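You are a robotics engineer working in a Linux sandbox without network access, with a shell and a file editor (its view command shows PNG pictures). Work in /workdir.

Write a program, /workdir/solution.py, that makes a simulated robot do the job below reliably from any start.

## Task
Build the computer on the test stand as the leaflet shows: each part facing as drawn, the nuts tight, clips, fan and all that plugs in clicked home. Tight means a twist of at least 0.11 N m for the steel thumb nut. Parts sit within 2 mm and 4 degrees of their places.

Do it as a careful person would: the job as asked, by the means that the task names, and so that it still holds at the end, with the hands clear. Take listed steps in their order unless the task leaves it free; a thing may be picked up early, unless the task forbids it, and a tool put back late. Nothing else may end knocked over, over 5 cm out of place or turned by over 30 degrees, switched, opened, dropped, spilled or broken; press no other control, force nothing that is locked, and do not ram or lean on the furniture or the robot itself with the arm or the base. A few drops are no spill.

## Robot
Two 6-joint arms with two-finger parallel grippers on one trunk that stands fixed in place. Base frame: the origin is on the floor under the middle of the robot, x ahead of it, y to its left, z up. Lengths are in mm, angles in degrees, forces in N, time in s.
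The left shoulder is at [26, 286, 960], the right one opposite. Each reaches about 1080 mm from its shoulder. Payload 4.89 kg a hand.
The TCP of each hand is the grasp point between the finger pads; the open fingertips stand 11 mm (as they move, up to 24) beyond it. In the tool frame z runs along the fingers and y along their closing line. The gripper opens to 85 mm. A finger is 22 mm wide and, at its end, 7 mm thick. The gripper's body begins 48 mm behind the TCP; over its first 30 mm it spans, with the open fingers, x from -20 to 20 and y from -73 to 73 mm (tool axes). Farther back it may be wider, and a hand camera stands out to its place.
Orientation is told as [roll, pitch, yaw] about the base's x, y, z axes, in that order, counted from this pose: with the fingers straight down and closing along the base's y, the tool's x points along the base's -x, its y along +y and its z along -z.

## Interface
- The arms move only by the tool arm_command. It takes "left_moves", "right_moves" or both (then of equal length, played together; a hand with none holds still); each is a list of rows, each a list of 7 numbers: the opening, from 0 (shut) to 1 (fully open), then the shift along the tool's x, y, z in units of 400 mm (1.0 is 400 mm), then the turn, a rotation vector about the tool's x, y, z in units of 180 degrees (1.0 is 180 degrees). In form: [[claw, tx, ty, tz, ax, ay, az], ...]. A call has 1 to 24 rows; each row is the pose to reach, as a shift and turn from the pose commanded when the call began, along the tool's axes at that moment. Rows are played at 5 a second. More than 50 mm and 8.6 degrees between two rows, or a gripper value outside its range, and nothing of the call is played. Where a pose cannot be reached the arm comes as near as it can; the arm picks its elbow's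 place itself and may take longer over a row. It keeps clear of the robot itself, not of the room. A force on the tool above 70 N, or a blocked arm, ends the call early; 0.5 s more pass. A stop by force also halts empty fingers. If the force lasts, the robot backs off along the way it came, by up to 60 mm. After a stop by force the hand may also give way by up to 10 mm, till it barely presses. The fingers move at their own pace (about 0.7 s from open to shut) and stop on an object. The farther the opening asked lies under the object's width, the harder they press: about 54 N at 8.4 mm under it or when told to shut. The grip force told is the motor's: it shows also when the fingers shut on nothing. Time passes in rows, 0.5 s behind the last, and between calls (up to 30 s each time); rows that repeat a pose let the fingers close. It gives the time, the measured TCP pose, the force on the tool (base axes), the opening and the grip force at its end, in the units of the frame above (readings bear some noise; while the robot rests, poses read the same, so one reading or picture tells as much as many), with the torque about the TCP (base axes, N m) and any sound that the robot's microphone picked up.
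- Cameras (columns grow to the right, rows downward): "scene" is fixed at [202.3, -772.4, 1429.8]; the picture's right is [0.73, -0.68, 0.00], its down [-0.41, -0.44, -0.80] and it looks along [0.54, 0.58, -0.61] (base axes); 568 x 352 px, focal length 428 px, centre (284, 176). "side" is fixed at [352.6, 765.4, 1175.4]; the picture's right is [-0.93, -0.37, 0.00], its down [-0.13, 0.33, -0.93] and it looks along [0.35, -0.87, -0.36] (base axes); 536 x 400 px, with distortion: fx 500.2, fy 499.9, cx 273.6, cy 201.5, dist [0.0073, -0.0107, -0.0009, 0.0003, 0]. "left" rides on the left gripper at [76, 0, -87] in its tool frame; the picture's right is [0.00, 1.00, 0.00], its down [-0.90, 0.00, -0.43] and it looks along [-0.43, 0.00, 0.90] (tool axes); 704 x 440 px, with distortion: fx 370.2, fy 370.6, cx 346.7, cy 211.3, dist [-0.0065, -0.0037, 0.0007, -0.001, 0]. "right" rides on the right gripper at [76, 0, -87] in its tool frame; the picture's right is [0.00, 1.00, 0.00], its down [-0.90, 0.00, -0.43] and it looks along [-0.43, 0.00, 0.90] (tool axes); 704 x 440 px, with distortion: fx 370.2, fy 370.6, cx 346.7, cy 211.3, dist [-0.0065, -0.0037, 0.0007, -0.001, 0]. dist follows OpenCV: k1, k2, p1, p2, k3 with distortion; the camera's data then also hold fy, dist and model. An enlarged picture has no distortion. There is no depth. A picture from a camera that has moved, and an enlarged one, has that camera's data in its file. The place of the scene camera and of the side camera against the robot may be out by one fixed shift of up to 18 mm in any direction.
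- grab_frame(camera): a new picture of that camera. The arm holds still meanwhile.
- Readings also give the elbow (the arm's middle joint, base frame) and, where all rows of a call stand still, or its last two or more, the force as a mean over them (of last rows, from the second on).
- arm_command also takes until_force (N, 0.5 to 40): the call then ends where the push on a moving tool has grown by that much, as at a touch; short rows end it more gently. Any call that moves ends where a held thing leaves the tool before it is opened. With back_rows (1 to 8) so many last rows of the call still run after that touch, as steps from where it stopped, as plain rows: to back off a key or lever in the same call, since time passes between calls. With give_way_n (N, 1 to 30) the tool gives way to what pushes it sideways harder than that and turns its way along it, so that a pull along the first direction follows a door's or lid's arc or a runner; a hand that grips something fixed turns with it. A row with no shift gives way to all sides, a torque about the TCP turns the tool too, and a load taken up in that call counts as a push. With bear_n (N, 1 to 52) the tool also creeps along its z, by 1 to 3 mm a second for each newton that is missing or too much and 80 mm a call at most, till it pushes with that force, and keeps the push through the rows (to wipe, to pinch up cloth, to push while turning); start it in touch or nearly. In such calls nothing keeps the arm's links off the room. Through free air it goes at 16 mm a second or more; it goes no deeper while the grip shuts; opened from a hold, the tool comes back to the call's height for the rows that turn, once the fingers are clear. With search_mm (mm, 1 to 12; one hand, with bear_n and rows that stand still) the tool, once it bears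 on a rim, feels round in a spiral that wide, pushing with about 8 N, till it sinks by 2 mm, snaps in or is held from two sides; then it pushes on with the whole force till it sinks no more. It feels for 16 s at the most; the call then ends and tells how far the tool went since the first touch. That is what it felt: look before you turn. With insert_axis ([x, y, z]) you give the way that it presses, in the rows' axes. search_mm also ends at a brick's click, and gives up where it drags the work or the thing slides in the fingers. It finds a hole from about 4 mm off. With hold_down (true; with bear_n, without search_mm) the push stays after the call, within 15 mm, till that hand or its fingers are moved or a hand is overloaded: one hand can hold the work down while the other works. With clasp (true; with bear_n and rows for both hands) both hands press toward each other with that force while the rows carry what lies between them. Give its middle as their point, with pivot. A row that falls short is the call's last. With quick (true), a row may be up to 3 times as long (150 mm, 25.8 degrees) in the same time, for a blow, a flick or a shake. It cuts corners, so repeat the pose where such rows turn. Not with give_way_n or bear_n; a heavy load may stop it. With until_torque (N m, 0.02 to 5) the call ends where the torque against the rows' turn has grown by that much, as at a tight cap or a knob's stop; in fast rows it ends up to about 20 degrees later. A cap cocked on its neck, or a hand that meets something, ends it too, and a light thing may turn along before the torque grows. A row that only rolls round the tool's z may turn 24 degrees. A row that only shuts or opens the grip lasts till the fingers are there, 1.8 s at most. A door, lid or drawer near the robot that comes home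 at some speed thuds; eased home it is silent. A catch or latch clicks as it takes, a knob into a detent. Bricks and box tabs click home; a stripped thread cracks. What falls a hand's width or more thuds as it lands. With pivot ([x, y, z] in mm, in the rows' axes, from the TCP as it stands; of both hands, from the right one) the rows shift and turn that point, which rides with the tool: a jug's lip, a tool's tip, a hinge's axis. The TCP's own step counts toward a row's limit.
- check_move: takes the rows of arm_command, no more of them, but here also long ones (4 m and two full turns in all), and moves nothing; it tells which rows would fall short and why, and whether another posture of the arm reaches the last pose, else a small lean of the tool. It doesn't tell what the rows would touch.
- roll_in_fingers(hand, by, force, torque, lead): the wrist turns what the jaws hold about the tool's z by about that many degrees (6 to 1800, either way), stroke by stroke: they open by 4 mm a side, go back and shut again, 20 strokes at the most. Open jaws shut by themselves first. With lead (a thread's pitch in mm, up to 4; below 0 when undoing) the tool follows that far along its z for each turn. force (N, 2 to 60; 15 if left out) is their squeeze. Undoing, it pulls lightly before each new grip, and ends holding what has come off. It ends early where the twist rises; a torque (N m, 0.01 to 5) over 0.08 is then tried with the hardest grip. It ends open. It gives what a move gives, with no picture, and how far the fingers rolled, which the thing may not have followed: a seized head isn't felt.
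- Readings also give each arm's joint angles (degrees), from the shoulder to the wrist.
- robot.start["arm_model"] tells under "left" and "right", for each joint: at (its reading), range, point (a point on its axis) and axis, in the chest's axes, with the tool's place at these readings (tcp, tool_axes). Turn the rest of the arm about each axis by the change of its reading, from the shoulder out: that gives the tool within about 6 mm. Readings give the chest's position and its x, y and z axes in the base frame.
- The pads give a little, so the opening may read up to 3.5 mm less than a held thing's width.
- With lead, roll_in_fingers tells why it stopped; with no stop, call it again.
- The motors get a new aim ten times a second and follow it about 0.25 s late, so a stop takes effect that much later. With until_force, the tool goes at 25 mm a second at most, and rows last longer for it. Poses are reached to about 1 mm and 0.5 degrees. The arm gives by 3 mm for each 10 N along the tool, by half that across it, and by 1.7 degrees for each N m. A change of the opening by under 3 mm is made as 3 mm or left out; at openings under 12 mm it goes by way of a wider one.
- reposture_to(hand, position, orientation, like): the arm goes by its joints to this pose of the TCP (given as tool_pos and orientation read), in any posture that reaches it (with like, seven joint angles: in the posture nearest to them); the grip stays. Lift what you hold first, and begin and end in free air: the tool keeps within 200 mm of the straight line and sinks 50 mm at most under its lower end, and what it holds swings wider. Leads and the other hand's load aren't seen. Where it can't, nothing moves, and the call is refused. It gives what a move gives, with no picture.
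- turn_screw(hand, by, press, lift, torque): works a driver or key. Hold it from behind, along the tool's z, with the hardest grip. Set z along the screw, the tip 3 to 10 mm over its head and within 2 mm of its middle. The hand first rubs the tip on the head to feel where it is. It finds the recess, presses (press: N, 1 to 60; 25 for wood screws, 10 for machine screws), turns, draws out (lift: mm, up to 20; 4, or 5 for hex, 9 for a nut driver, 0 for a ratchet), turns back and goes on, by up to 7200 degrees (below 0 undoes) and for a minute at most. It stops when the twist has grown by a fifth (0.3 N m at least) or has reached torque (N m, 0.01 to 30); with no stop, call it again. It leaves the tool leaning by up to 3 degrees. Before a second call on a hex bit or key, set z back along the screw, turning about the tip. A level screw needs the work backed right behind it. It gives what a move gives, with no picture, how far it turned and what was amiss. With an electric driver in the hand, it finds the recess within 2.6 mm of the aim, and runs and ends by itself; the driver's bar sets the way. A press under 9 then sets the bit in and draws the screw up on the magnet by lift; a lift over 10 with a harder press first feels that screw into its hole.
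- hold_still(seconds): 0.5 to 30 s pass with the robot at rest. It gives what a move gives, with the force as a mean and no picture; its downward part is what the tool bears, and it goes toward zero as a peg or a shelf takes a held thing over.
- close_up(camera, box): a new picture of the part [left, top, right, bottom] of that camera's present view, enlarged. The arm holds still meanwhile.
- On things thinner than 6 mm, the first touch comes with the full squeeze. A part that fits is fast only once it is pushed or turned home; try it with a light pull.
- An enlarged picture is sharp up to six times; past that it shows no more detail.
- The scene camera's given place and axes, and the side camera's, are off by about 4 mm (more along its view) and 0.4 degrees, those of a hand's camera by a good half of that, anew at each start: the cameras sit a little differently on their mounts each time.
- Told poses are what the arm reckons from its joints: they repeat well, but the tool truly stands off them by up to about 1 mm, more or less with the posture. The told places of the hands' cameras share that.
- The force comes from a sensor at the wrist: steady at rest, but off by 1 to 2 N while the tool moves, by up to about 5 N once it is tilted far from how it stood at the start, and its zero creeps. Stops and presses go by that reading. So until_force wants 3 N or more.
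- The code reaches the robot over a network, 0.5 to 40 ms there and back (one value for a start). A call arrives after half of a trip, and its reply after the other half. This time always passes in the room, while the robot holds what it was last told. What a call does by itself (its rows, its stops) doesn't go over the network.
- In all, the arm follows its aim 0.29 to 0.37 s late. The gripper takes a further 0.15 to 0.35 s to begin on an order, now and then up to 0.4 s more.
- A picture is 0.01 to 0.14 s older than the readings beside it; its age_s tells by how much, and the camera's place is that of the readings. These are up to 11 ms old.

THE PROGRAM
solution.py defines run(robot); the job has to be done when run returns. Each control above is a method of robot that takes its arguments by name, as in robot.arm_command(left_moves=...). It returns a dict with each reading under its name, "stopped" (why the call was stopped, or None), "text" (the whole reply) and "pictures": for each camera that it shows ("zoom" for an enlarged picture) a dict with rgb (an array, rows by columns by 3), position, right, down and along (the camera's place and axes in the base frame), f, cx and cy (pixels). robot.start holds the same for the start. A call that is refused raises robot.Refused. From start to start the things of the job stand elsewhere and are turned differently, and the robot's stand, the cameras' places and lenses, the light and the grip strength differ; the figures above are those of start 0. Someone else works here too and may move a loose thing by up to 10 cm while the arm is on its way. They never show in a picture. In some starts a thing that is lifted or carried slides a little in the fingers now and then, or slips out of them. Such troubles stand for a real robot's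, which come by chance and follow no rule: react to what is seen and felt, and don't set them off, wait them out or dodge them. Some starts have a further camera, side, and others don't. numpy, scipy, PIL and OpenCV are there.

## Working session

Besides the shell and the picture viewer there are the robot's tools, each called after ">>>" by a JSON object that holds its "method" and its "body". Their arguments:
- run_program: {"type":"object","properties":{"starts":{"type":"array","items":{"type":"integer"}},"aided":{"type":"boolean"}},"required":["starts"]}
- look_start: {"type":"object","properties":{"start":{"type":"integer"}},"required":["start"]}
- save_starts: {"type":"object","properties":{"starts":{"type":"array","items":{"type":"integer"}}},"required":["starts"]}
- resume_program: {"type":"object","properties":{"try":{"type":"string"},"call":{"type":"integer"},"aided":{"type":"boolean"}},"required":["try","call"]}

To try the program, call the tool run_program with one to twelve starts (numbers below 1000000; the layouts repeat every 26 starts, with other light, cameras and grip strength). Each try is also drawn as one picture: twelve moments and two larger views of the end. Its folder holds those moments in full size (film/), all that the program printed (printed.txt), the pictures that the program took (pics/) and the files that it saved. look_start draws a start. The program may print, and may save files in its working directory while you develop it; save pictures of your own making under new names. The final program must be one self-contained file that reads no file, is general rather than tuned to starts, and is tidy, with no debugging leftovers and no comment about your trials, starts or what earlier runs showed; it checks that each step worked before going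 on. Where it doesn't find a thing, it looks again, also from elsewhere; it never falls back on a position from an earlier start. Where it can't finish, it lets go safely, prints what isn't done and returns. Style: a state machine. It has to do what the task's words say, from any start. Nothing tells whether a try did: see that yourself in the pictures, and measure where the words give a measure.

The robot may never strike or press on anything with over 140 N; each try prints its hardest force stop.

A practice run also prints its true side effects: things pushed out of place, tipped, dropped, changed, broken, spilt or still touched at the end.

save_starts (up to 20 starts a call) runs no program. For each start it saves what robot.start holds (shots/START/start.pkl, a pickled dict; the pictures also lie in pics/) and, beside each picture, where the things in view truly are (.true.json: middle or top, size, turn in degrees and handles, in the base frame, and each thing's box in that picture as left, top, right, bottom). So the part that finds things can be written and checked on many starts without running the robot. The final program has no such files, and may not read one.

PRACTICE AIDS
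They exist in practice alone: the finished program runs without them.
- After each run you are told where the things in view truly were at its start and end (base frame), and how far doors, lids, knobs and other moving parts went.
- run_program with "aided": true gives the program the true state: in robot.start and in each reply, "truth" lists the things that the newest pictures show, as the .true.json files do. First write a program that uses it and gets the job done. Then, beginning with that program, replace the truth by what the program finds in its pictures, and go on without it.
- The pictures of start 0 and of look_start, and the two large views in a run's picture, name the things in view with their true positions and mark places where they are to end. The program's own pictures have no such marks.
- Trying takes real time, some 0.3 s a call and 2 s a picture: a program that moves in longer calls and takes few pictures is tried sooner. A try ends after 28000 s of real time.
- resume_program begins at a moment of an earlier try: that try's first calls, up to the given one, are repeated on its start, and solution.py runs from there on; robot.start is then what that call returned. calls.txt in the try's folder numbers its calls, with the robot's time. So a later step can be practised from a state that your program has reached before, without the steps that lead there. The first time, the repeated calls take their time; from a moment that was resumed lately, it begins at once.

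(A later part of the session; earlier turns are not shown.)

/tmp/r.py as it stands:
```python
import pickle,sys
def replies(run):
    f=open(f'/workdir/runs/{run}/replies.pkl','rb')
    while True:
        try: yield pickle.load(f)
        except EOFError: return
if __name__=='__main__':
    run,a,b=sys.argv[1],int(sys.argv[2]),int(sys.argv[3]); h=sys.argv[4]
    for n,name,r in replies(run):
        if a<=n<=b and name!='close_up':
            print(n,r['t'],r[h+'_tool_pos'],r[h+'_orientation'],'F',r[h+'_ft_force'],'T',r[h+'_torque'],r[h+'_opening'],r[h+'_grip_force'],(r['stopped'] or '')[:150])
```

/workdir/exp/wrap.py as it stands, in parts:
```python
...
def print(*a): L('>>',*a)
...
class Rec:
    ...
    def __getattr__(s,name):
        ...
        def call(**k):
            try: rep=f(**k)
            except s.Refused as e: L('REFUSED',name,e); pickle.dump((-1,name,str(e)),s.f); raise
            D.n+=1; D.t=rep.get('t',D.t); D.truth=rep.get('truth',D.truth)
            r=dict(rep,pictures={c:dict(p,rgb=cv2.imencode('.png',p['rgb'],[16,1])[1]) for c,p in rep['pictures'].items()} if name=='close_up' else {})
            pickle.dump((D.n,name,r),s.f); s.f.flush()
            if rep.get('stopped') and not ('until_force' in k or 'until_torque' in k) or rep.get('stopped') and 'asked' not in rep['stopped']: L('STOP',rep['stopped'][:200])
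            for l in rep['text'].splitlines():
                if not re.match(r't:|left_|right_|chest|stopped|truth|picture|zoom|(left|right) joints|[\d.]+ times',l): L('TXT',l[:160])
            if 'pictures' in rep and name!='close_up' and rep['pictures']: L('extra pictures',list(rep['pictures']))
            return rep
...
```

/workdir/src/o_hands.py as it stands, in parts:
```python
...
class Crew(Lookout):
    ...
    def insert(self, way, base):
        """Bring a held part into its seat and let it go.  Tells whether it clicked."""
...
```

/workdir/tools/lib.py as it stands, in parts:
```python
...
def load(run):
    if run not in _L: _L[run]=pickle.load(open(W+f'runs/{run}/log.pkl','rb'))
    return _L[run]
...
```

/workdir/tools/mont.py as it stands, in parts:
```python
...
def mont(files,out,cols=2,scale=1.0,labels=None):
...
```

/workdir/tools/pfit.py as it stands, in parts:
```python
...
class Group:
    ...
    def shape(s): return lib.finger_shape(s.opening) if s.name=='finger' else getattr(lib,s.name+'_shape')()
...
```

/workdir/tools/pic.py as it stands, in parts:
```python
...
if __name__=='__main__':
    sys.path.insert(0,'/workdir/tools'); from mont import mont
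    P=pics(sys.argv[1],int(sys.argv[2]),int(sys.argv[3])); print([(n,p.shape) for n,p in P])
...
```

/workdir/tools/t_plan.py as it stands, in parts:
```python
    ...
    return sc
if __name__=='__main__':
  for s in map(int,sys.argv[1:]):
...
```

View /workdir/v/a.png

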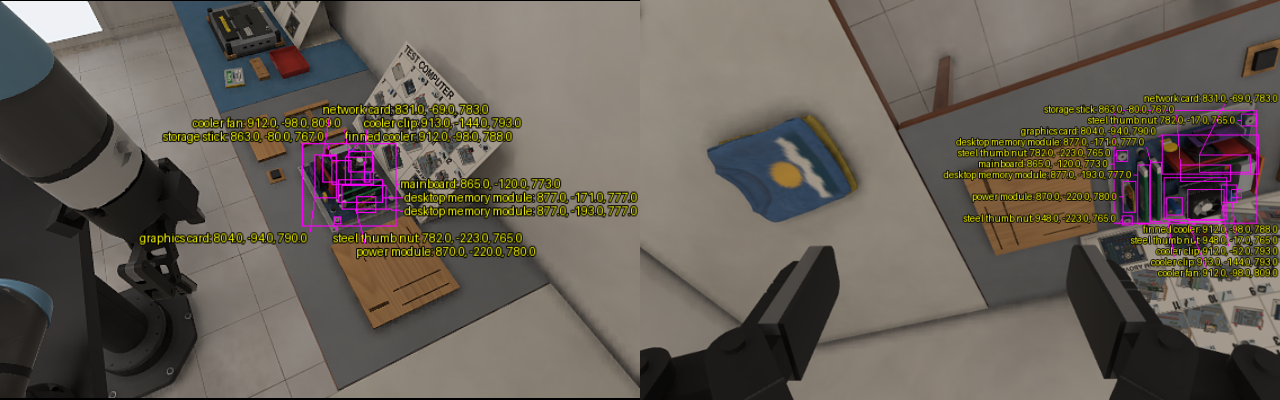

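```bash
cd /workdir && tools/lg 037_start29 110 175 130 | grep -v "strokes\|register\|CHOOSE" | head -40;  tools/lg 037_start29 250 310 130 | grep -v "strokes\|register\|CHOOSE" | head -44; tools/lg 037_start29 1699 1830 130 | grep -v "strokes\|register\|CHOOSE" | head -50; ls runs/037_start27/o | grep -E "^0(49|5[0-3])" | tr '\n' ' '
```

```text
[112] LOCATE thumb nut step 0 t=225 cpu=17 
[117]   relocate thumb nut True 0.80 [-77.9 -22.6   5.3][ 1.  -2.3 91.6] moved [ 0.8 -0.3  2.7] err 
[117]   way_aside r9/t2/w16 in part [-0.   0.  28.5][180.   0.   0.] 0.2s
[117] PICK thumb nut step 0 t=235 cpu=17 
[119]   pregrasp [0.2 0.4 0.2] open 30.0
[121]   feel {'until_force': 6} False [0.2 0.3 0. ] F [0.  0.1 0.4]
[122]   grips True 14.8 16.0
[123]   grips True 14.8 16.0
[123] PUT_DOWN thumb nut step 0 t=246 cpu=17 r6/t1/w16 in part [-0.   0.  28.5][180.   0.   0.]
[124] STOP stopped in row 6 (right hand): the held thing left the tool; the commanded pose is now the measured one
[124] >> put_down: the right arm was stopped: stopped in row 6 (right hand): the held thing left the tool; the commanded pose is n
[125] SEARCH  step 0 t=250 cpu=17 
[129]   discovered [('thumb nut', 0.81, [-88, -48, 11])] missing []
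[129] LOCATE thumb nut step 0 t=257 cpu=18 
[133]   relocate thumb nut True 0.74 [-88.4 -48.2   6. ][ 0.4 -3.4 95.2] moved [-0.1  0.1 -0.4] err 
[133]   way_aside r9/t3/w16 in part [-0.   0.  27.1][180.   0.   0.] 0.2s
[133] PICK thumb nut step 0 t=265 cpu=19 
[135]   pregrasp [0.5 0.7 0.2] open 30.0
[137]   feel {'until_force': 6} False [-0.6 -0.2  0.1] F [ 0.2 -0.4  0.6]
[138]   grips True 15.6 16.0
[139]   grips True 15.6 16.0
[139] PUT_DOWN thumb nut step 0 t=278 cpu=19 r6/t2/w16 in part [-0.   0.  27.1][180.   0.   0.]
[141]   feel {'until_force': 4.0} True [-0.4  0.4  8.1] F [0.6 0.  0.9]
[144] LOCATE mainboard step 0 t=288 cpu=19 
[149]   relocate mainboard True 0.56 [-381.6   18.2   13.6][  6.8   0.1 -89.7] moved [0.8 0.4 0.1] err 
[149]   way_to_seat NONE 0.3s
[149]   way_aside l6/t3/w22 in part [25.  -7.6 26.4][180.  10.  90.] 0.0s
[149] PICK mainboard step 0 t=302 cpu=20 
[151]   pregrasp [0.2 1.  0.2] open 26.6
[153]   feel {'until_force': 6} False [ 0.8 -0.3  0.3] F [-0.1  0.2  0.6]
[154]   grips True 22.0 22.1
[155]   grips True 22.0 22.1
[155] PUT_DOWN mainboard step 0 t=315 cpu=20 l30/t3/w22 in part [25.  -7.6 26.4][180.  10.  90.]
[157]   feel {'until_force': 4.0} True [1.2 0.1 5.9] F [ 0.3  0.1 -2.7]
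[160] LOCATE mainboard step 0 t=326 cpu=20 
[164]   relocate mainboard True 0.56 [-337.4  -27.    16.9][   0.     0.2 -119.8] moved [-1.5 -2.1 -9. ] err 
[164]   way_to_seat l11/t20/w22 in part [ 25.  -16.8  27.8][180.  20. -90.] 0.0s
[164] PICK mainboard step 0 t=334 cpu=21 
[167]   pregrasp [-0.6  0.3 -0.4] open 26.6
[169]   feel {'until_force': 6} False [-0.6  0.  -0.2] F [ 0.3  0.3 -0.3]
[250]   stroke 1 {'until_torque': 0.3} True short 13 op 14.8
[252] CHECK thumb nut step 1 t=561 cpu=29 
[253]   seat error [0.5 0.7 1. ]
[253] >> thumb nut fitted
[253] LOCATE thumb nut step 2 t=561 cpu=29 
[259]   relocate thumb nut True 0.59 [-204.6 -197.3   12.7][  0.3   0.6 -53.4] moved [-4.7 -2.9 -5.3] err 
[259]   way_to_seat l15/t20/w16 in part [-3.4  0.  28.9][180.  20. 180.] 0.8s
[259] PICK thumb nut step 2 t=576 cpu=30 
[261]   pregrasp [-0.2 -0.  -0.1] open 30.0
[263]   feel {'until_force': 6} False [ 0.3 -0.8 -0.3] F [0.1 0.1 0.1]
[264]   grips True 14.8 16.0
[265] STOP stopped in row 7 (left hand): the held thing left the tool; the commanded pose is now the measured one
[265] >> pick: the left arm was stopped: stopped in row 7 (left hand): the held thing left the tool; the commanded pose is now the
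[266] SEARCH  step 2 t=592 cpu=31 
[270]   discovered [('thumb nut', 0.65, [-208, -200, 18])] missing []
[270] LOCATE thumb nut step 2 t=601 cpu=31 
[274]   relocate thumb nut True 0.70 [-207.7 -200.3   12.5][-0.1 -0.1 94.2] moved [ 0.  -0.3 -0.3] err 
[274]   way_to_seat l16/t20/w16 in part [-3.4  0.  28.9][180.  20. 180.] 0.8s
[274] PICK thumb nut step 2 t=607 cpu=32 
[276]   pregrasp [-0.4  0.2 -0. ] open 30.0
[278]   feel {'until_force': 6} False [-0.1 -0.1  0. ] F [ 0.  -0.1  0. ]
[279]   grips True 15.6 16.0
[280]   grips True 15.6 16.0
[280] INSERT thumb nut step 2 t=621 cpu=32 l4/t20/w16 in part [-3.4  0.  28.9][180.  20. 180.]
[285]   held 2 0.72 change in tool [-0.7  0.1  1.8] [-0.7 -0.3  0.2]
[287]   feel {'until_force': 4.0} False [ 0.6  0.2 -0.5] F [ 3.2  1.3 -0.1]
[290] TIGHTEN thumb nut step 2 t=644 cpu=33 
[294]   feel {'until_force': 6} False [-0.   0.2 -0.2] F [-0.5  0.6  0.2]
[1699]   seat error [ 0.6 -0.2  0.7]
[1699] >> check: the thumb nut is not in its seat
[1699] LOCATE thumb nut step 2 t=4968 cpu=43 
[1705]   relocate thumb nut True 0.42 [-101.9   83.6   20.1][ 0.7 -0.5 -4.4] moved [ 0.6 -1.  -0.3] err 
[1705]   way_to_seat l18/t21/w16 in part [-0.6  0.  30. ][180.  20. 180.] 0.9s
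[1705] PICK thumb nut step 2 t=4981 cpu=45 
[1710]   pregrasp [-0.3  0.3  0.4] open 26.0
[1714]   feel {'until_force': 6} False [ 0.2 -0.  -0.3] F [-1.2  0.9 -0.6]
[1715]   grips True 15.6 16.0
[1716]   grips True 15.6 16.0
[1716] INSERT thumb nut step 2 t=5008 cpu=45 l4/t20/w16 in part [-0.6  0.  30. ][180.  20. 180.]
[1721]   held 2 0.74 change in tool [-0.   0.1  1.5] [-0.6 -0.1 -0.1]
[1723]   feel {'until_force': 4.0} False [1.  0.1 0.7] F [1.5 2.1 0.2]
[1726] TIGHTEN thumb nut step 2 t=5029 cpu=45 
[1730]   feel {'until_force': 6} False [0.2 0.  0.4] F [-1.2  1.3 -0.4]
[1787] STOP stopped in row 11 (left hand): the held thing left the tool; the commanded pose is now the measured one
[1789] >> tighten: the left arm was stopped: stopped in row 11 (left hand): the held thing left the tool; the commanded pose is no
[1791] CHECK thumb nut step 2 t=5219 cpu=46 
[1799]   seat error [ 0.6 -0.2  0.6]
[1799] TIGHTEN thumb nut step 2 t=5240 cpu=46 
[1808]   feel {'until_force': 6} False [-0.1  0.2  0.3] F [-1.1  1.3 -0.3]
0493_28_seat_thumb_nut.jpg 0497_29_loc_thumb_nut.jpg 0501_30_pre_thumb_nut.jpg 0513_31_search.jpg 0517_32_loc_thumb_nut.jpg 0517_33_loc_processor.jpg 0521_34_pre_thumb_nut.jpg 0532_35_held_thumb_nut.jpg 
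```

```bash
cd /workdir && tools/lg 037_start29 80 112 130 | grep -v "strokes\|register\|CHOOSE" | head -24; cat > /tmp/z.py <<'E'
import sys; sys.path.insert(0,'/tmp'); from r import replies
import cv2,numpy as np
sys.path.insert(0,'/workdir/tools'); from mont import mont
def pics(run,ns):
    out={}
    for n,name,r in replies(run):
        if n in ns and name=='close_up': out[n]=cv2.imdecode(r['pictures']['zoom']['rgb'],1)[:,:,::-1].copy()
        if n>max(ns): break
    return out
if __name__=='__main__':
    ims=[];labs=[]; crop=int(sys.argv[2])
    for a in sys.argv[3:]:
        run,ns=a.split(':'); P=pics(run,list(map(int,ns.split(','))))
        for n,im in P.items():
            h,w=im.shape[:2]
            if crop: im=cv2.resize(im[max(h//2-crop,0):h//2+crop,w//2-crop:w//2+crop],(330,330),interpolation=cv2.INTER_CUBIC)
            ims.append(im); labs.append(f'{run[-7:]} {n}')
    mont(ims,'/workdir/v/a.png',int(sys.argv[1]),1.0,labs)
E
python /tmp/z.py 4 110 037_start27:501,521 037_start29:119,135,261,276,272,274,257,259,1710,1705
```

```text
[81]   discovered [('mainboard', 0.52, [-383, 17, 26]), ('rack', 0.67, [276, -7, 7]), ('block', 0.83, [-285, -159, 7]), ('graphics
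[81]   discovered [('thumb nut', 0.46, [-195, -96, 6])] missing []
[81]   discovered [] missing []
[81] LOCATE thumb nut step 0 t=147 cpu=15 
[85]   relocate thumb nut True 0.66 [-20.1  44.2   5.8][ 0.9 -0.1 97.4] moved [-0.8  0.5  0.7] err 
[85]   way_aside r9/t1/w16 in part [-0.   0.  27.1][180.   0. 180.] 0.6s
[85] PICK thumb nut step 0 t=165 cpu=15 
[88]   pregrasp [1.3 0.1 0.1] open 30.0
[90]   feel {'until_force': 6} False [-0.5  0.1  0.2] F [-0.3  0.   0.6]
[91]   grips True 16.0 16.0
[92]   grips True 16.0 16.0
[92] PUT_DOWN thumb nut step 0 t=181 cpu=16 r6/t0/w16 in part [-0.   0.  27.1][180.   0. 180.]
[94]   feel {'until_force': 4.0} True [ 0.9 -0.1  7.9] F [0.8 0.3 1.1]
[97] LOCATE network card step 0 t=192 cpu=16 
[101]   relocate network card True 0.72 [ 72.3 -44.   12.6][ 89.1   6.8 -46.1] moved [-0.7  0.4  2.1] err 
[101]   way_aside r8/t3/w44 in part [-5.8 18.5 21.8][90.  0. 10.] 0.7s
[101] PICK network card step 0 t=200 cpu=17 
[103]   pregrasp [ 0.2  0.6 -1.7] open 57.5
[105]   feel {'until_force': 6} False [ 0.9  0.3 -0.1] F [0.3 0.1 0.6]
[106]   grips True 43.9 43.5
[107]   grips True 43.9 43.5
[107] PUT_DOWN network card step 0 t=212 cpu=17 r7/t4/w44 in part [-5.8 18.5 21.8][90.  0. 10.]
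[109]   feel {'until_force': 4.0} True [0.4 0.2 6.3] F [0.5 0.5 1.2]
[112] LOCATE thumb nut step 0 t=225 cpu=17 
```

View /workdir/v/a.png

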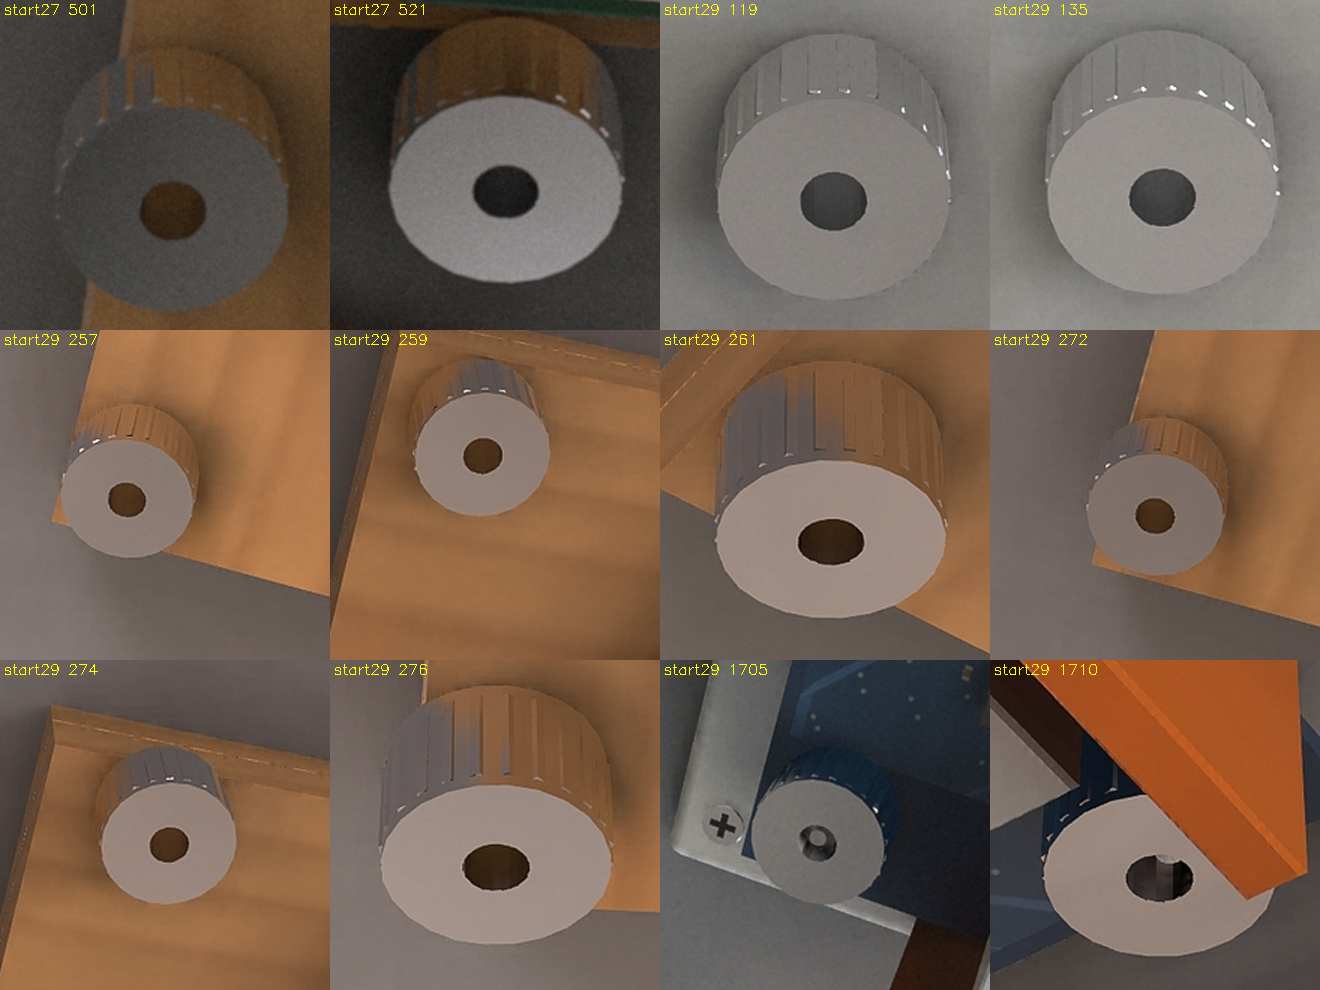

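```bash
cd /workdir && tools/lg 037_start29 170 250 130 | grep -v "strokes\|register\|CHOOSE" | head -50; grep -m1 discovered runs/037_start29/log.txt; python - <<'E'
import json,glob
for s in range(26):
    d=json.load(open(sorted(glob.glob(f'/workdir/shots/{s}/pics/*scene*.true.json'))[0]))
    if s==3: print(json.dumps([t for t in (d if isinstance(d,list) else d['things']) if 'nut' in t['name']])[:900])
    print(s,[ (round(t['centre'][2]),[round(x) for x in t['size']]) for t in (d if isinstance(d,list) else d['things']) if 'nut' in t['name'] and round(t['centre'][2]) not in (745,751,757)])
E
```

```text
[170]   grips True 22.0 22.1
[171]   grips True 22.0 22.1
[171] INSERT mainboard step 0 t=350 cpu=21 l4/t20/w22 in part [ 25.  -16.8  27.8][180.  20. -90.]
[179]   held 3 0.52 change in tool [ 1.5 -0.1  1. ] [-0.1  2.2 -0.2]
[181]   feel {'until_force': 4.0} True [-0.2  0.1  4.2] F [-0.5  0.3 -2.5]
[184] CHECK mainboard step 0 t=378 cpu=22 
[185]   seat error [0.2 0.5 0.3]
[185] >> mainboard fitted
[185] SEARCH  step 1 t=378 cpu=22 
[189]   discovered [('board rest', 0.68, [-275, 18, 7])] missing []
[189] LOCATE thumb nut step 1 t=386 cpu=23 
[193]   relocate thumb nut True 0.55 [-195.6  -93.4    8.1][ -93.5  -83.8 -161.3] moved [-2.  -0.5  2. ] err 
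[193]   relocate beeper True 0.75 [-166.  -129.     6.6][ 115.1  -85.4 -179. ] moved [-0.8 -0.1  1. ] err 
[193]   way_to_seat NONE 2.7s
[193]   way_aside l8/t0/w16 in part [18.6  0.   7.5][180.  90.   0.] 0.2s
[193] PICK thumb nut step 1 t=393 cpu=26 
[195]   pregrasp [0.2 0.2 0.1] open 26.0
[197]   feel {'until_force': 6} False [-0.4  0.4  0.3] F [0.1 0.1 0.5]
[198]   grips True 14.8 16.0
[199]   grips True 14.8 16.0
[199]   way_over NONE 0.4s
[199] PUT_DOWN thumb nut step 1 t=407 cpu=27 l21/t52/w16 in part [18.6  0.   7.5][180.  90.   0.]
[201]   feel {'until_force': 4.0} True [-0.4  0.6  6.4] F [-0.7  1.   1.7]
[204] LOCATE thumb nut step 1 t=419 cpu=27 
[209]   relocate thumb nut True 0.68 [ -92.7 -227.1   -0.1][ -0.4   2.5 -85.6] moved [ 0.4 -0.3 -1.4] err 
[209]   way_to_seat r11/t3/w16 in part [-0.   0.  27.1][180.   0.   0.] 0.6s
[209] PICK thumb nut step 1 t=434 cpu=28 
[211]   pregrasp [ 0.4 -0.2 -0.2] open 30.0
[213]   feel {'until_force': 6} False [-0.5  0.2 -0.5] F [-0.2 -0.6  0.8]
[214]   grips True 15.6 16.0
[215]   grips True 15.6 16.0
[215] INSERT thumb nut step 1 t=446 cpu=28 r3/t0/w16 in part [-0.   0.  27.1][180.   0.   0.]
[220]   held 2 0.72 change in tool [-0.3  0.  -0.5] [-0.4  0.7 -0.2]
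[223]   feel {'until_force': 4.0} True [0.6 0.2 4.3] F [ 0.1 -0.4  0.9]
[226] TIGHTEN thumb nut step 1 t=469 cpu=28 
[230]   feel {'until_force': 6} False [-0.1  0.2 -0.2] F [-0.5  0.1  0.3]
[246]   stroke 8 {'until_torque': 0.12} True short 3 op 14.8
[248]   stroke 1 {'until_torque': 0.3} True short 42 op 14.8
[250]   stroke 1 {'until_torque': 0.3} True short 13 op 14.8
[81]   discovered [('mainboard', 0.52, [-383, 17, 26]), ('rack', 0.67, [276, -7, 7]), ('block', 0.83, [-285, -159, 7]), ('graphics card', 0.76, [459, -10, 8]), ('network card', 0.71, [56, -58, 8]), ('diagnostic card', 0.64, [388, -142, 12]), ('cooler', 0.52, [-13, -172, 19]), ('fan', 0.76, [126, -182, 6]), ('memory module', 0.63, [372, 26, 22]), ('memory module', 0.5, [334, 25, 23]), ('power module', 0.7, [247, -212, 8]), ('storage stick', 0.63, [246, -184, 5]), ('processor', 0.48, [-117, -167, 15]), ('cooler clip', 0.87, [-415, -179, 6]), ('cooler clip', 0.79, [-161, -35, 7]), ('coin cell', 0.45, [235, -65, 24]), ('beeper', 0.57, [-170, -120, 5]), ('thumb nut', 0.84, [-409, -130, 5]), ('thumb nut', 0.71, [-20, 45, 10]), ('thumb nut', 0.54, [-78, -24, 8]), ('thumb nut', 0.29, [-195, -104, 9])] missing []
0 []
1 []
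2 []
[{"name": "steel thumb nut", "centre": [767.0, 75.0, 747.0], "size": [16.0, 16.0, 10.0], "yaw": -75.0, "tilt": 90, "foot_top_z": [737.0, 758.0], "box": [248, 220, 254, 227]}, {"name": "steel thumb nut", "centre": [842.0, -42.0, 751.0], "size": [16.0, 16.0, 10.0], "yaw": 102.0, "tilt": 0, "foot_top_z": [746.0, 756.0], "box": [214, 194, 220, 200]}, {"name": "steel thumb nut", "centre": [909.0, -99.0, 751.0], "size": [16.0, 16.0, 10.0], "yaw": 5.0, "tilt": 0, "foot_top_z": [746.0, 756.0], "box": [188, 184, 194, 191]}, {"name": "steel thumb nut", "centre": [735.0, 289.0, 745.0], "size": [16.0, 16.0, 10.0], "yaw": 105.0, "tilt": 0, "foot_top_z": [740.0, 750.0], "box": [281, 289, 288, 298]}]
3 [(747, [16, 16, 10])]
4 []
5 []
6 []
7 []
8 []
9 []
10 []
11 []
12 []
13 []
14 []
15 []
16 [(755, [16, 16, 10])]
17 []
18 []
19 []
20 []
21 []
22 []
23 []
24 []
25 [(747, [16, 16, 10])]
```

```bash
cd /workdir && f(){ tools/lg $1 $2 $3 ${4:-150} | grep -v "strokes\|register\|CHOOSE\|grips True\|feel\|pregrasp"; }; echo 31; f 037_start31 81 215 | cut -c1-210 | head -50; echo 32; f 037_start32 880 967 | head -24; echo 33; f 037_start33 81 223 | head -50
```

```text
31
[81]   discovered [('mainboard', 0.54, [-366, 67, 29]), ('rack', 0.68, [275, -6, 8]), ('block', 0.83, [-284, -160, 6]), ('graphics card', 0.52, [441, 
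[81]   discovered [] missing []
[81]   discovered [] missing []
[85]   relocate processor True 0.59 [-116.1 -170.1   13.2][ -3.4   0.3 109.3] moved [ 0.4  0.9 -1. ] err 
[85] LOCATE cooler clip step 0 t=165 cpu=16 
[90]   relocate cooler clip True 0.91 [-79.5 -92.   11.8][-97.2 -87.6 128. ] moved [ 1.1  1.1 -1.6] err 
[90]   way_aside r10/t0/w34 in part [10.  17.4 17. ][ 90.   0. -30.] 0.7s
[90] PICK cooler clip step 0 t=175 cpu=17 
[98] PUT_DOWN cooler clip step 0 t=191 cpu=17 r6/t1/w34 in part [10.  17.4 17. ][ 90.   0. -30.]
[103] LOCATE diagnostic card step 0 t=202 cpu=17 
[107]   relocate diagnostic card True 0.61 [153.2  32.2  15.7][ 90.5  -1.2 -66.7] moved [ 0.1  0.6 -0.5] err 
[107]   way_aside r7/t1/w72 in part [-0.8  9.5 25.3][ 90. -90.   0.] 0.7s
[107] PICK diagnostic card step 0 t=211 cpu=18 
[113] PUT_DOWN diagnostic card step 0 t=225 cpu=18 r9/t1/w72 in part [-0.8  9.5 25.3][ 90. -90.   0.]
[118] LOCATE thumb nut step 0 t=237 cpu=18 
[122]   relocate thumb nut True 0.66 [-11.    7.2   5.5][-0.3 -0.5 84.1] moved [ 0.6 -0.5 -0.6] err 
[122]   way_aside r9/t1/w16 in part [-0.   0.  27.1][180.   0.   0.] 0.5s
[122] PICK thumb nut step 0 t=245 cpu=19 
[124] >> pick: the thumb nut is no longer where it was
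[126] LOCATE thumb nut step 0 t=255 cpu=19 
[130]   relocate thumb nut False 0.66 [-11.    7.2   5.5][-0.3 -0.5 84.1] moved [0. 0. 0.] err 
[130] SEARCH  step 0 t=260 cpu=20 
[134]   discovered [] missing ['thumb nut']
[134] SEARCH  step 0 t=268 cpu=21 
[172]   discovered [] missing ['thumb nut']
[172] SEARCH  step 0 t=328 cpu=25 
[211]   discovered [] missing ['thumb nut']
[211] LOCATE beeper step 0 t=394 cpu=30 
[215]   relocate beeper True 0.63 [ 61.7 -18.5  11.1][115.3 -89.3 -37.7] moved [-0.5  0.4  0.8] err 
[215]   way_aside r10/t0/w12 in part [-21.6   0.   11.7][180. -90.   0.] 0.5s
[215] PICK beeper step 0 t=405 cpu=31 
32
[885] LOCATE power module step 13 t=2117 cpu=49 
[889]   relocate power module False 0.55 [302.7 175.5   6.4][ 177.   -84.5 -102.6] moved [0. 0. 0.] err 
[889] SEARCH  step 13 t=2126 cpu=50 
[894]   discovered [('power module', 0.46, [277, 208, 6])] missing []
[894] LOCATE power module step 13 t=2136 cpu=50 
[899]   relocate power module True 0.56 [281.9 226.4   7.4][ 178.2  -84.4 -103.9] moved [-0.1  0.2 -0.6] err 
[899]   way_to_seat NONE 0.0s
[899]   way_to_drag r14/t30 shift [-50.8 -21.   -0. ] 0.5s
[899]   way_aside r14/t30 shift [-50.8 -21.   -0. ] 0.9s
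[899] DRAG power module step 13 t=2145 cpu=51 
[905] LOCATE power module step 13 t=2165 cpu=51 
[909]   relocate power module False 0.56 [302.  175.5   7.4][ 178.2  -84.4 -103.9] moved [0. 0. 0.] err 
[909] SEARCH  step 13 t=2174 cpu=52 
[914]   discovered [('power module', 0.48, [277, 208, 6])] missing []
[914] LOCATE power module step 13 t=2185 cpu=52 
[919]   relocate power module True 0.57 [282.  226.7   6.7][ 177.6  -84.4 -103.4] moved [ 0.2  0.1 -1.2] err 
[919]   way_to_seat NONE 0.0s
[919]   way_to_drag r14/t30 shift [-50.8 -21.   -0. ] 0.4s
[919]   way_aside r14/t30 shift [-50.8 -21.   -0. ] 0.8s
[919] DRAG power module step 13 t=2194 cpu=53 
[925] LOCATE power module step 13 t=2214 cpu=53 
[929]   relocate power module False 0.57 [303.5 175.5   6.7][ 177.6  -84.4 -103.4] moved [0. 0. 0.] err 
[929] SEARCH  step 13 t=2223 cpu=54 
[934]   discovered [('power module', 0.5, [277, 208, 6])] missing []
33
[84]   relocate memory module True 0.68 [333.4  25.8   6.8][-0.  -0.8 -0. ] moved [ 1.   4.4 -2.9] err 
[88]   relocate storage stick True 0.50 [ 265.3 -205.1   -0.9][  0.9   0.1 -96.5] moved [ 0.6  2.7 -5.4] err 
[88]   relocate diagnostic card True 0.67 [ 263.8 -200.9   13.3][ 93.3  -4.  -72.3] moved [-0.1  0.5 -1.4] err 
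[88] LOCATE graphics card step 0 t=180 cpu=21 
[92]   relocate graphics card True 0.54 [-37.    5.1  17.4][ 89.9   0.4 -85.9] moved [ 0.7  0.6 -1. ] err 
[92]   relocate network card True 0.66 [28.  16.5 12.3][ 91.7   6.  -24.2] moved [ 0.2  0.2 -0.8] err 
[92]   way_aside r9/t20/w57 in part [32.8 14.1 28.7][ 90.   0. -20.] 0.7s
[92] PICK graphics card step 0 t=191 cpu=23 
[99] PUT_DOWN graphics card step 0 t=206 cpu=23 r38/t20/w57 in part [32.8 14.1 28.7][ 90.   0. -20.]
[104] LOCATE beeper step 0 t=218 cpu=23 
[109]   relocate beeper True 0.72 [-3.6 87.9 11.4][ 105.   -84.6 -118.2] moved [ 0.4  0.3 -1.9] err 
[109]   way_aside r18/t20/w17 in part [ 18.3 -14.1   8.7][  90.    0. -140.] 0.5s
[109] PICK beeper step 0 t=228 cpu=24 
[111] >> pick: the beeper is no longer where it was
[113] LOCATE beeper step 0 t=238 cpu=24 
[118]   relocate beeper False 0.72 [-3.6 87.9 11.4][ 105.   -84.6 -118.2] moved [0. 0. 0.] err 
[118] SEARCH  step 0 t=248 cpu=25 
[122]   discovered [('beeper', 0.59, [-85, 27, 11])] missing []
[122] LOCATE beeper step 0 t=254 cpu=25 
[127]   relocate beeper True 0.53 [-88.5  35.4  11.8][ 95.8 -75.5  24.4] moved [ 0.6 -1.   0.2] err 
[127]   way_to_drag r14/t20 shift [-50.8 -21.1  -0. ] 5.5s
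[127]   way_aside r14/t20 shift [-50.8 -21.1  -0. ] 5.9s
[127] DRAG beeper step 0 t=268 cpu=32 
[133] LOCATE beeper step 0 t=292 cpu=32 
[137]   relocate beeper False 0.53 [-67.1 -15.2  11.8][ 95.8 -75.5  24.4] moved [0. 0. 0.] err 
[137] SEARCH  step 0 t=300 cpu=32 
[141]   discovered [('beeper', 0.51, [-86, 30, 14])] missing []
[141] LOCATE beeper step 0 t=308 cpu=33 
[145]   relocate beeper True 0.53 [-90.   37.4  11.9][ -96.3  -79.9 -145.5] moved [ 0.1 -0.2 -1.9] err 
[145]   way_to_drag r14/t20 shift [-50.8 -21.1  -0. ] 5.2s
[145]   way_aside r14/t20 shift [-50.8 -21.1  -0. ] 5.6s
[145] DRAG beeper step 0 t=316 cpu=40 
[151] LOCATE beeper step 0 t=340 cpu=40 
[155]   relocate beeper False 0.53 [-69.6 -13.2  11.9][ -96.3  -79.9 -145.5] moved [0. 0. 0.] err 
[155] SEARCH  step 0 t=348 cpu=40 
[159]   discovered [('beeper', 0.5, [-86, 32, 14])] missing []
[159] LOCATE beeper step 0 t=357 cpu=41 
[163]   relocate beeper True 0.52 [-89.3  40.1  11.8][-103.7  -82.8 -144.7] moved [ 0.3  0.2 -2.2] err 
[163]   way_to_drag r14/t20 shift [-50.8 -21.1  -0. ] 4.3s
[163]   way_aside r14/t20 shift [-50.8 -21.1  -0. ] 4.6s
[163] DRAG beeper step 0 t=365 cpu=46 
[169] LOCATE beeper step 0 t=388 cpu=46 
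[173]   relocate beeper False 0.52 [-68.1 -10.4  11.8][-103.7  -82.8 -144.7] moved [0. 0. 0.] err 
[173] SEARCH  step 0 t=396 cpu=47 
[177]   discovered [('beeper', 0.5, [-86, 33, 13])] missing []
[177] LOCATE beeper step 0 t=404 cpu=47 
[181]   relocate beeper True 0.54 [-88.9  41.2  11.7][-145.3  -87.9 -106.9] moved [ 0.1  0.2 -1.9] err 
[181]   way_to_drag r14/t20 shift [-50.8 -21.1  -0. ] 4.3s
[181]   way_aside r14/t20 shift [-50.8 -21.1  -0. ] 4.6s
[181] DRAG beeper step 0 t=412 cpu=53 
```

```bash
cd /workdir && python /tmp/r.py 037_start32 900 905 right | cut -c1-230; python /tmp/r.py 037_start33 128 133 right| cut -c1-230; python - <<'E'
import cv2,glob,numpy as np
def get(p): 
    return cv2.imread(sorted(glob.glob(p))[-1])
cv2.imwrite('v/a.png',np.vstack([get('runs/037_start33/o/0127*beeper*'),get('runs/037_start31/o/0134*search*'),get('runs/037_start31/o/0130*nut*')]))
E
```

```text
900 2152.8 [1058.9, -398.7, 835.7] [27.3, 1.2, -77.7] F [-0.5, -0.4, -0.2] T [0.04, -0.12, 0.03] 0.0 56.5 
901 2156.7 [1069.8, -400.9, 790.8] [0.0, 30.1, -164.8] F [-0.4, -0.4, -0.3] T [0.05, -0.09, 0.07] 0.0 56.1 
902 2158.7 [1069.9, -399.9, 775.9] [0.0, 30.1, -165.3] F [-0.9, -0.4, 0.6] T [0.04, -0.08, 0.07] 0.0 55.9 stopped in row 8 (right hand): the force on the tool changed by as much as was asked; the commanded pose now lies on the row
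903 2159.7 [1070.0, -399.8, 775.8] [0.3, 29.8, -165.2] F [-0.5, -3.1, 7.4] T [-0.04, -0.09, 0.05] 0.0 55.7 
904 2163.4 [1018.9, -419.9, 771.0] [0.0, 29.7, -165.3] F [-0.2, -0.3, -0.1] T [0.03, -0.06, 0.05] 0.0 56.0 
905 2165.2 [1019.0, -420.0, 796.4] [0.0, 29.6, -165.3] F [-0.7, -0.2, -0.4] T [0.02, -0.14, 0.02] 0.0 55.8 
128 280.6 [935.7, -92.5, 831.0] [10.3, 15.4, -87.2] F [0.2, 0.9, -0.3] T [-0.16, 0.05, -0.04] 0.0 42.5 
129 283.1 [936.6, -92.9, 796.5] [0.3, 19.8, -119.9] F [0.2, 0.6, -0.3] T [-0.1, 0.06, -0.02] 0.0 42.5 
130 285.2 [936.7, -93.0, 782.1] [-0.4, 20.2, -120.1] F [0.0, 0.7, 0.3] T [-0.14, 0.06, -0.01] 0.0 42.2 stopped in row 8 (right hand): the force on the tool changed by as much as was asked; the commanded pose now lies on the row's 
131 286.3 [936.9, -93.0, 781.8] [-0.8, 20.1, -120.2] F [-0.6, 0.3, 5.1] T [-0.13, 0.09, 0.01] 0.0 42.2 
132 290.0 [885.9, -114.3, 777.9] [-0.9, 20.0, -120.3] F [0.7, 0.6, -0.2] T [-0.1, 0.09, 0.01] 0.0 42.0 
133 291.9 [886.0, -114.2, 802.9] [-0.9, 20.0, -120.3] F [0.0, 0.6, -0.7] T [-0.09, 0.01, -0.02] 0.0 42.8 
```

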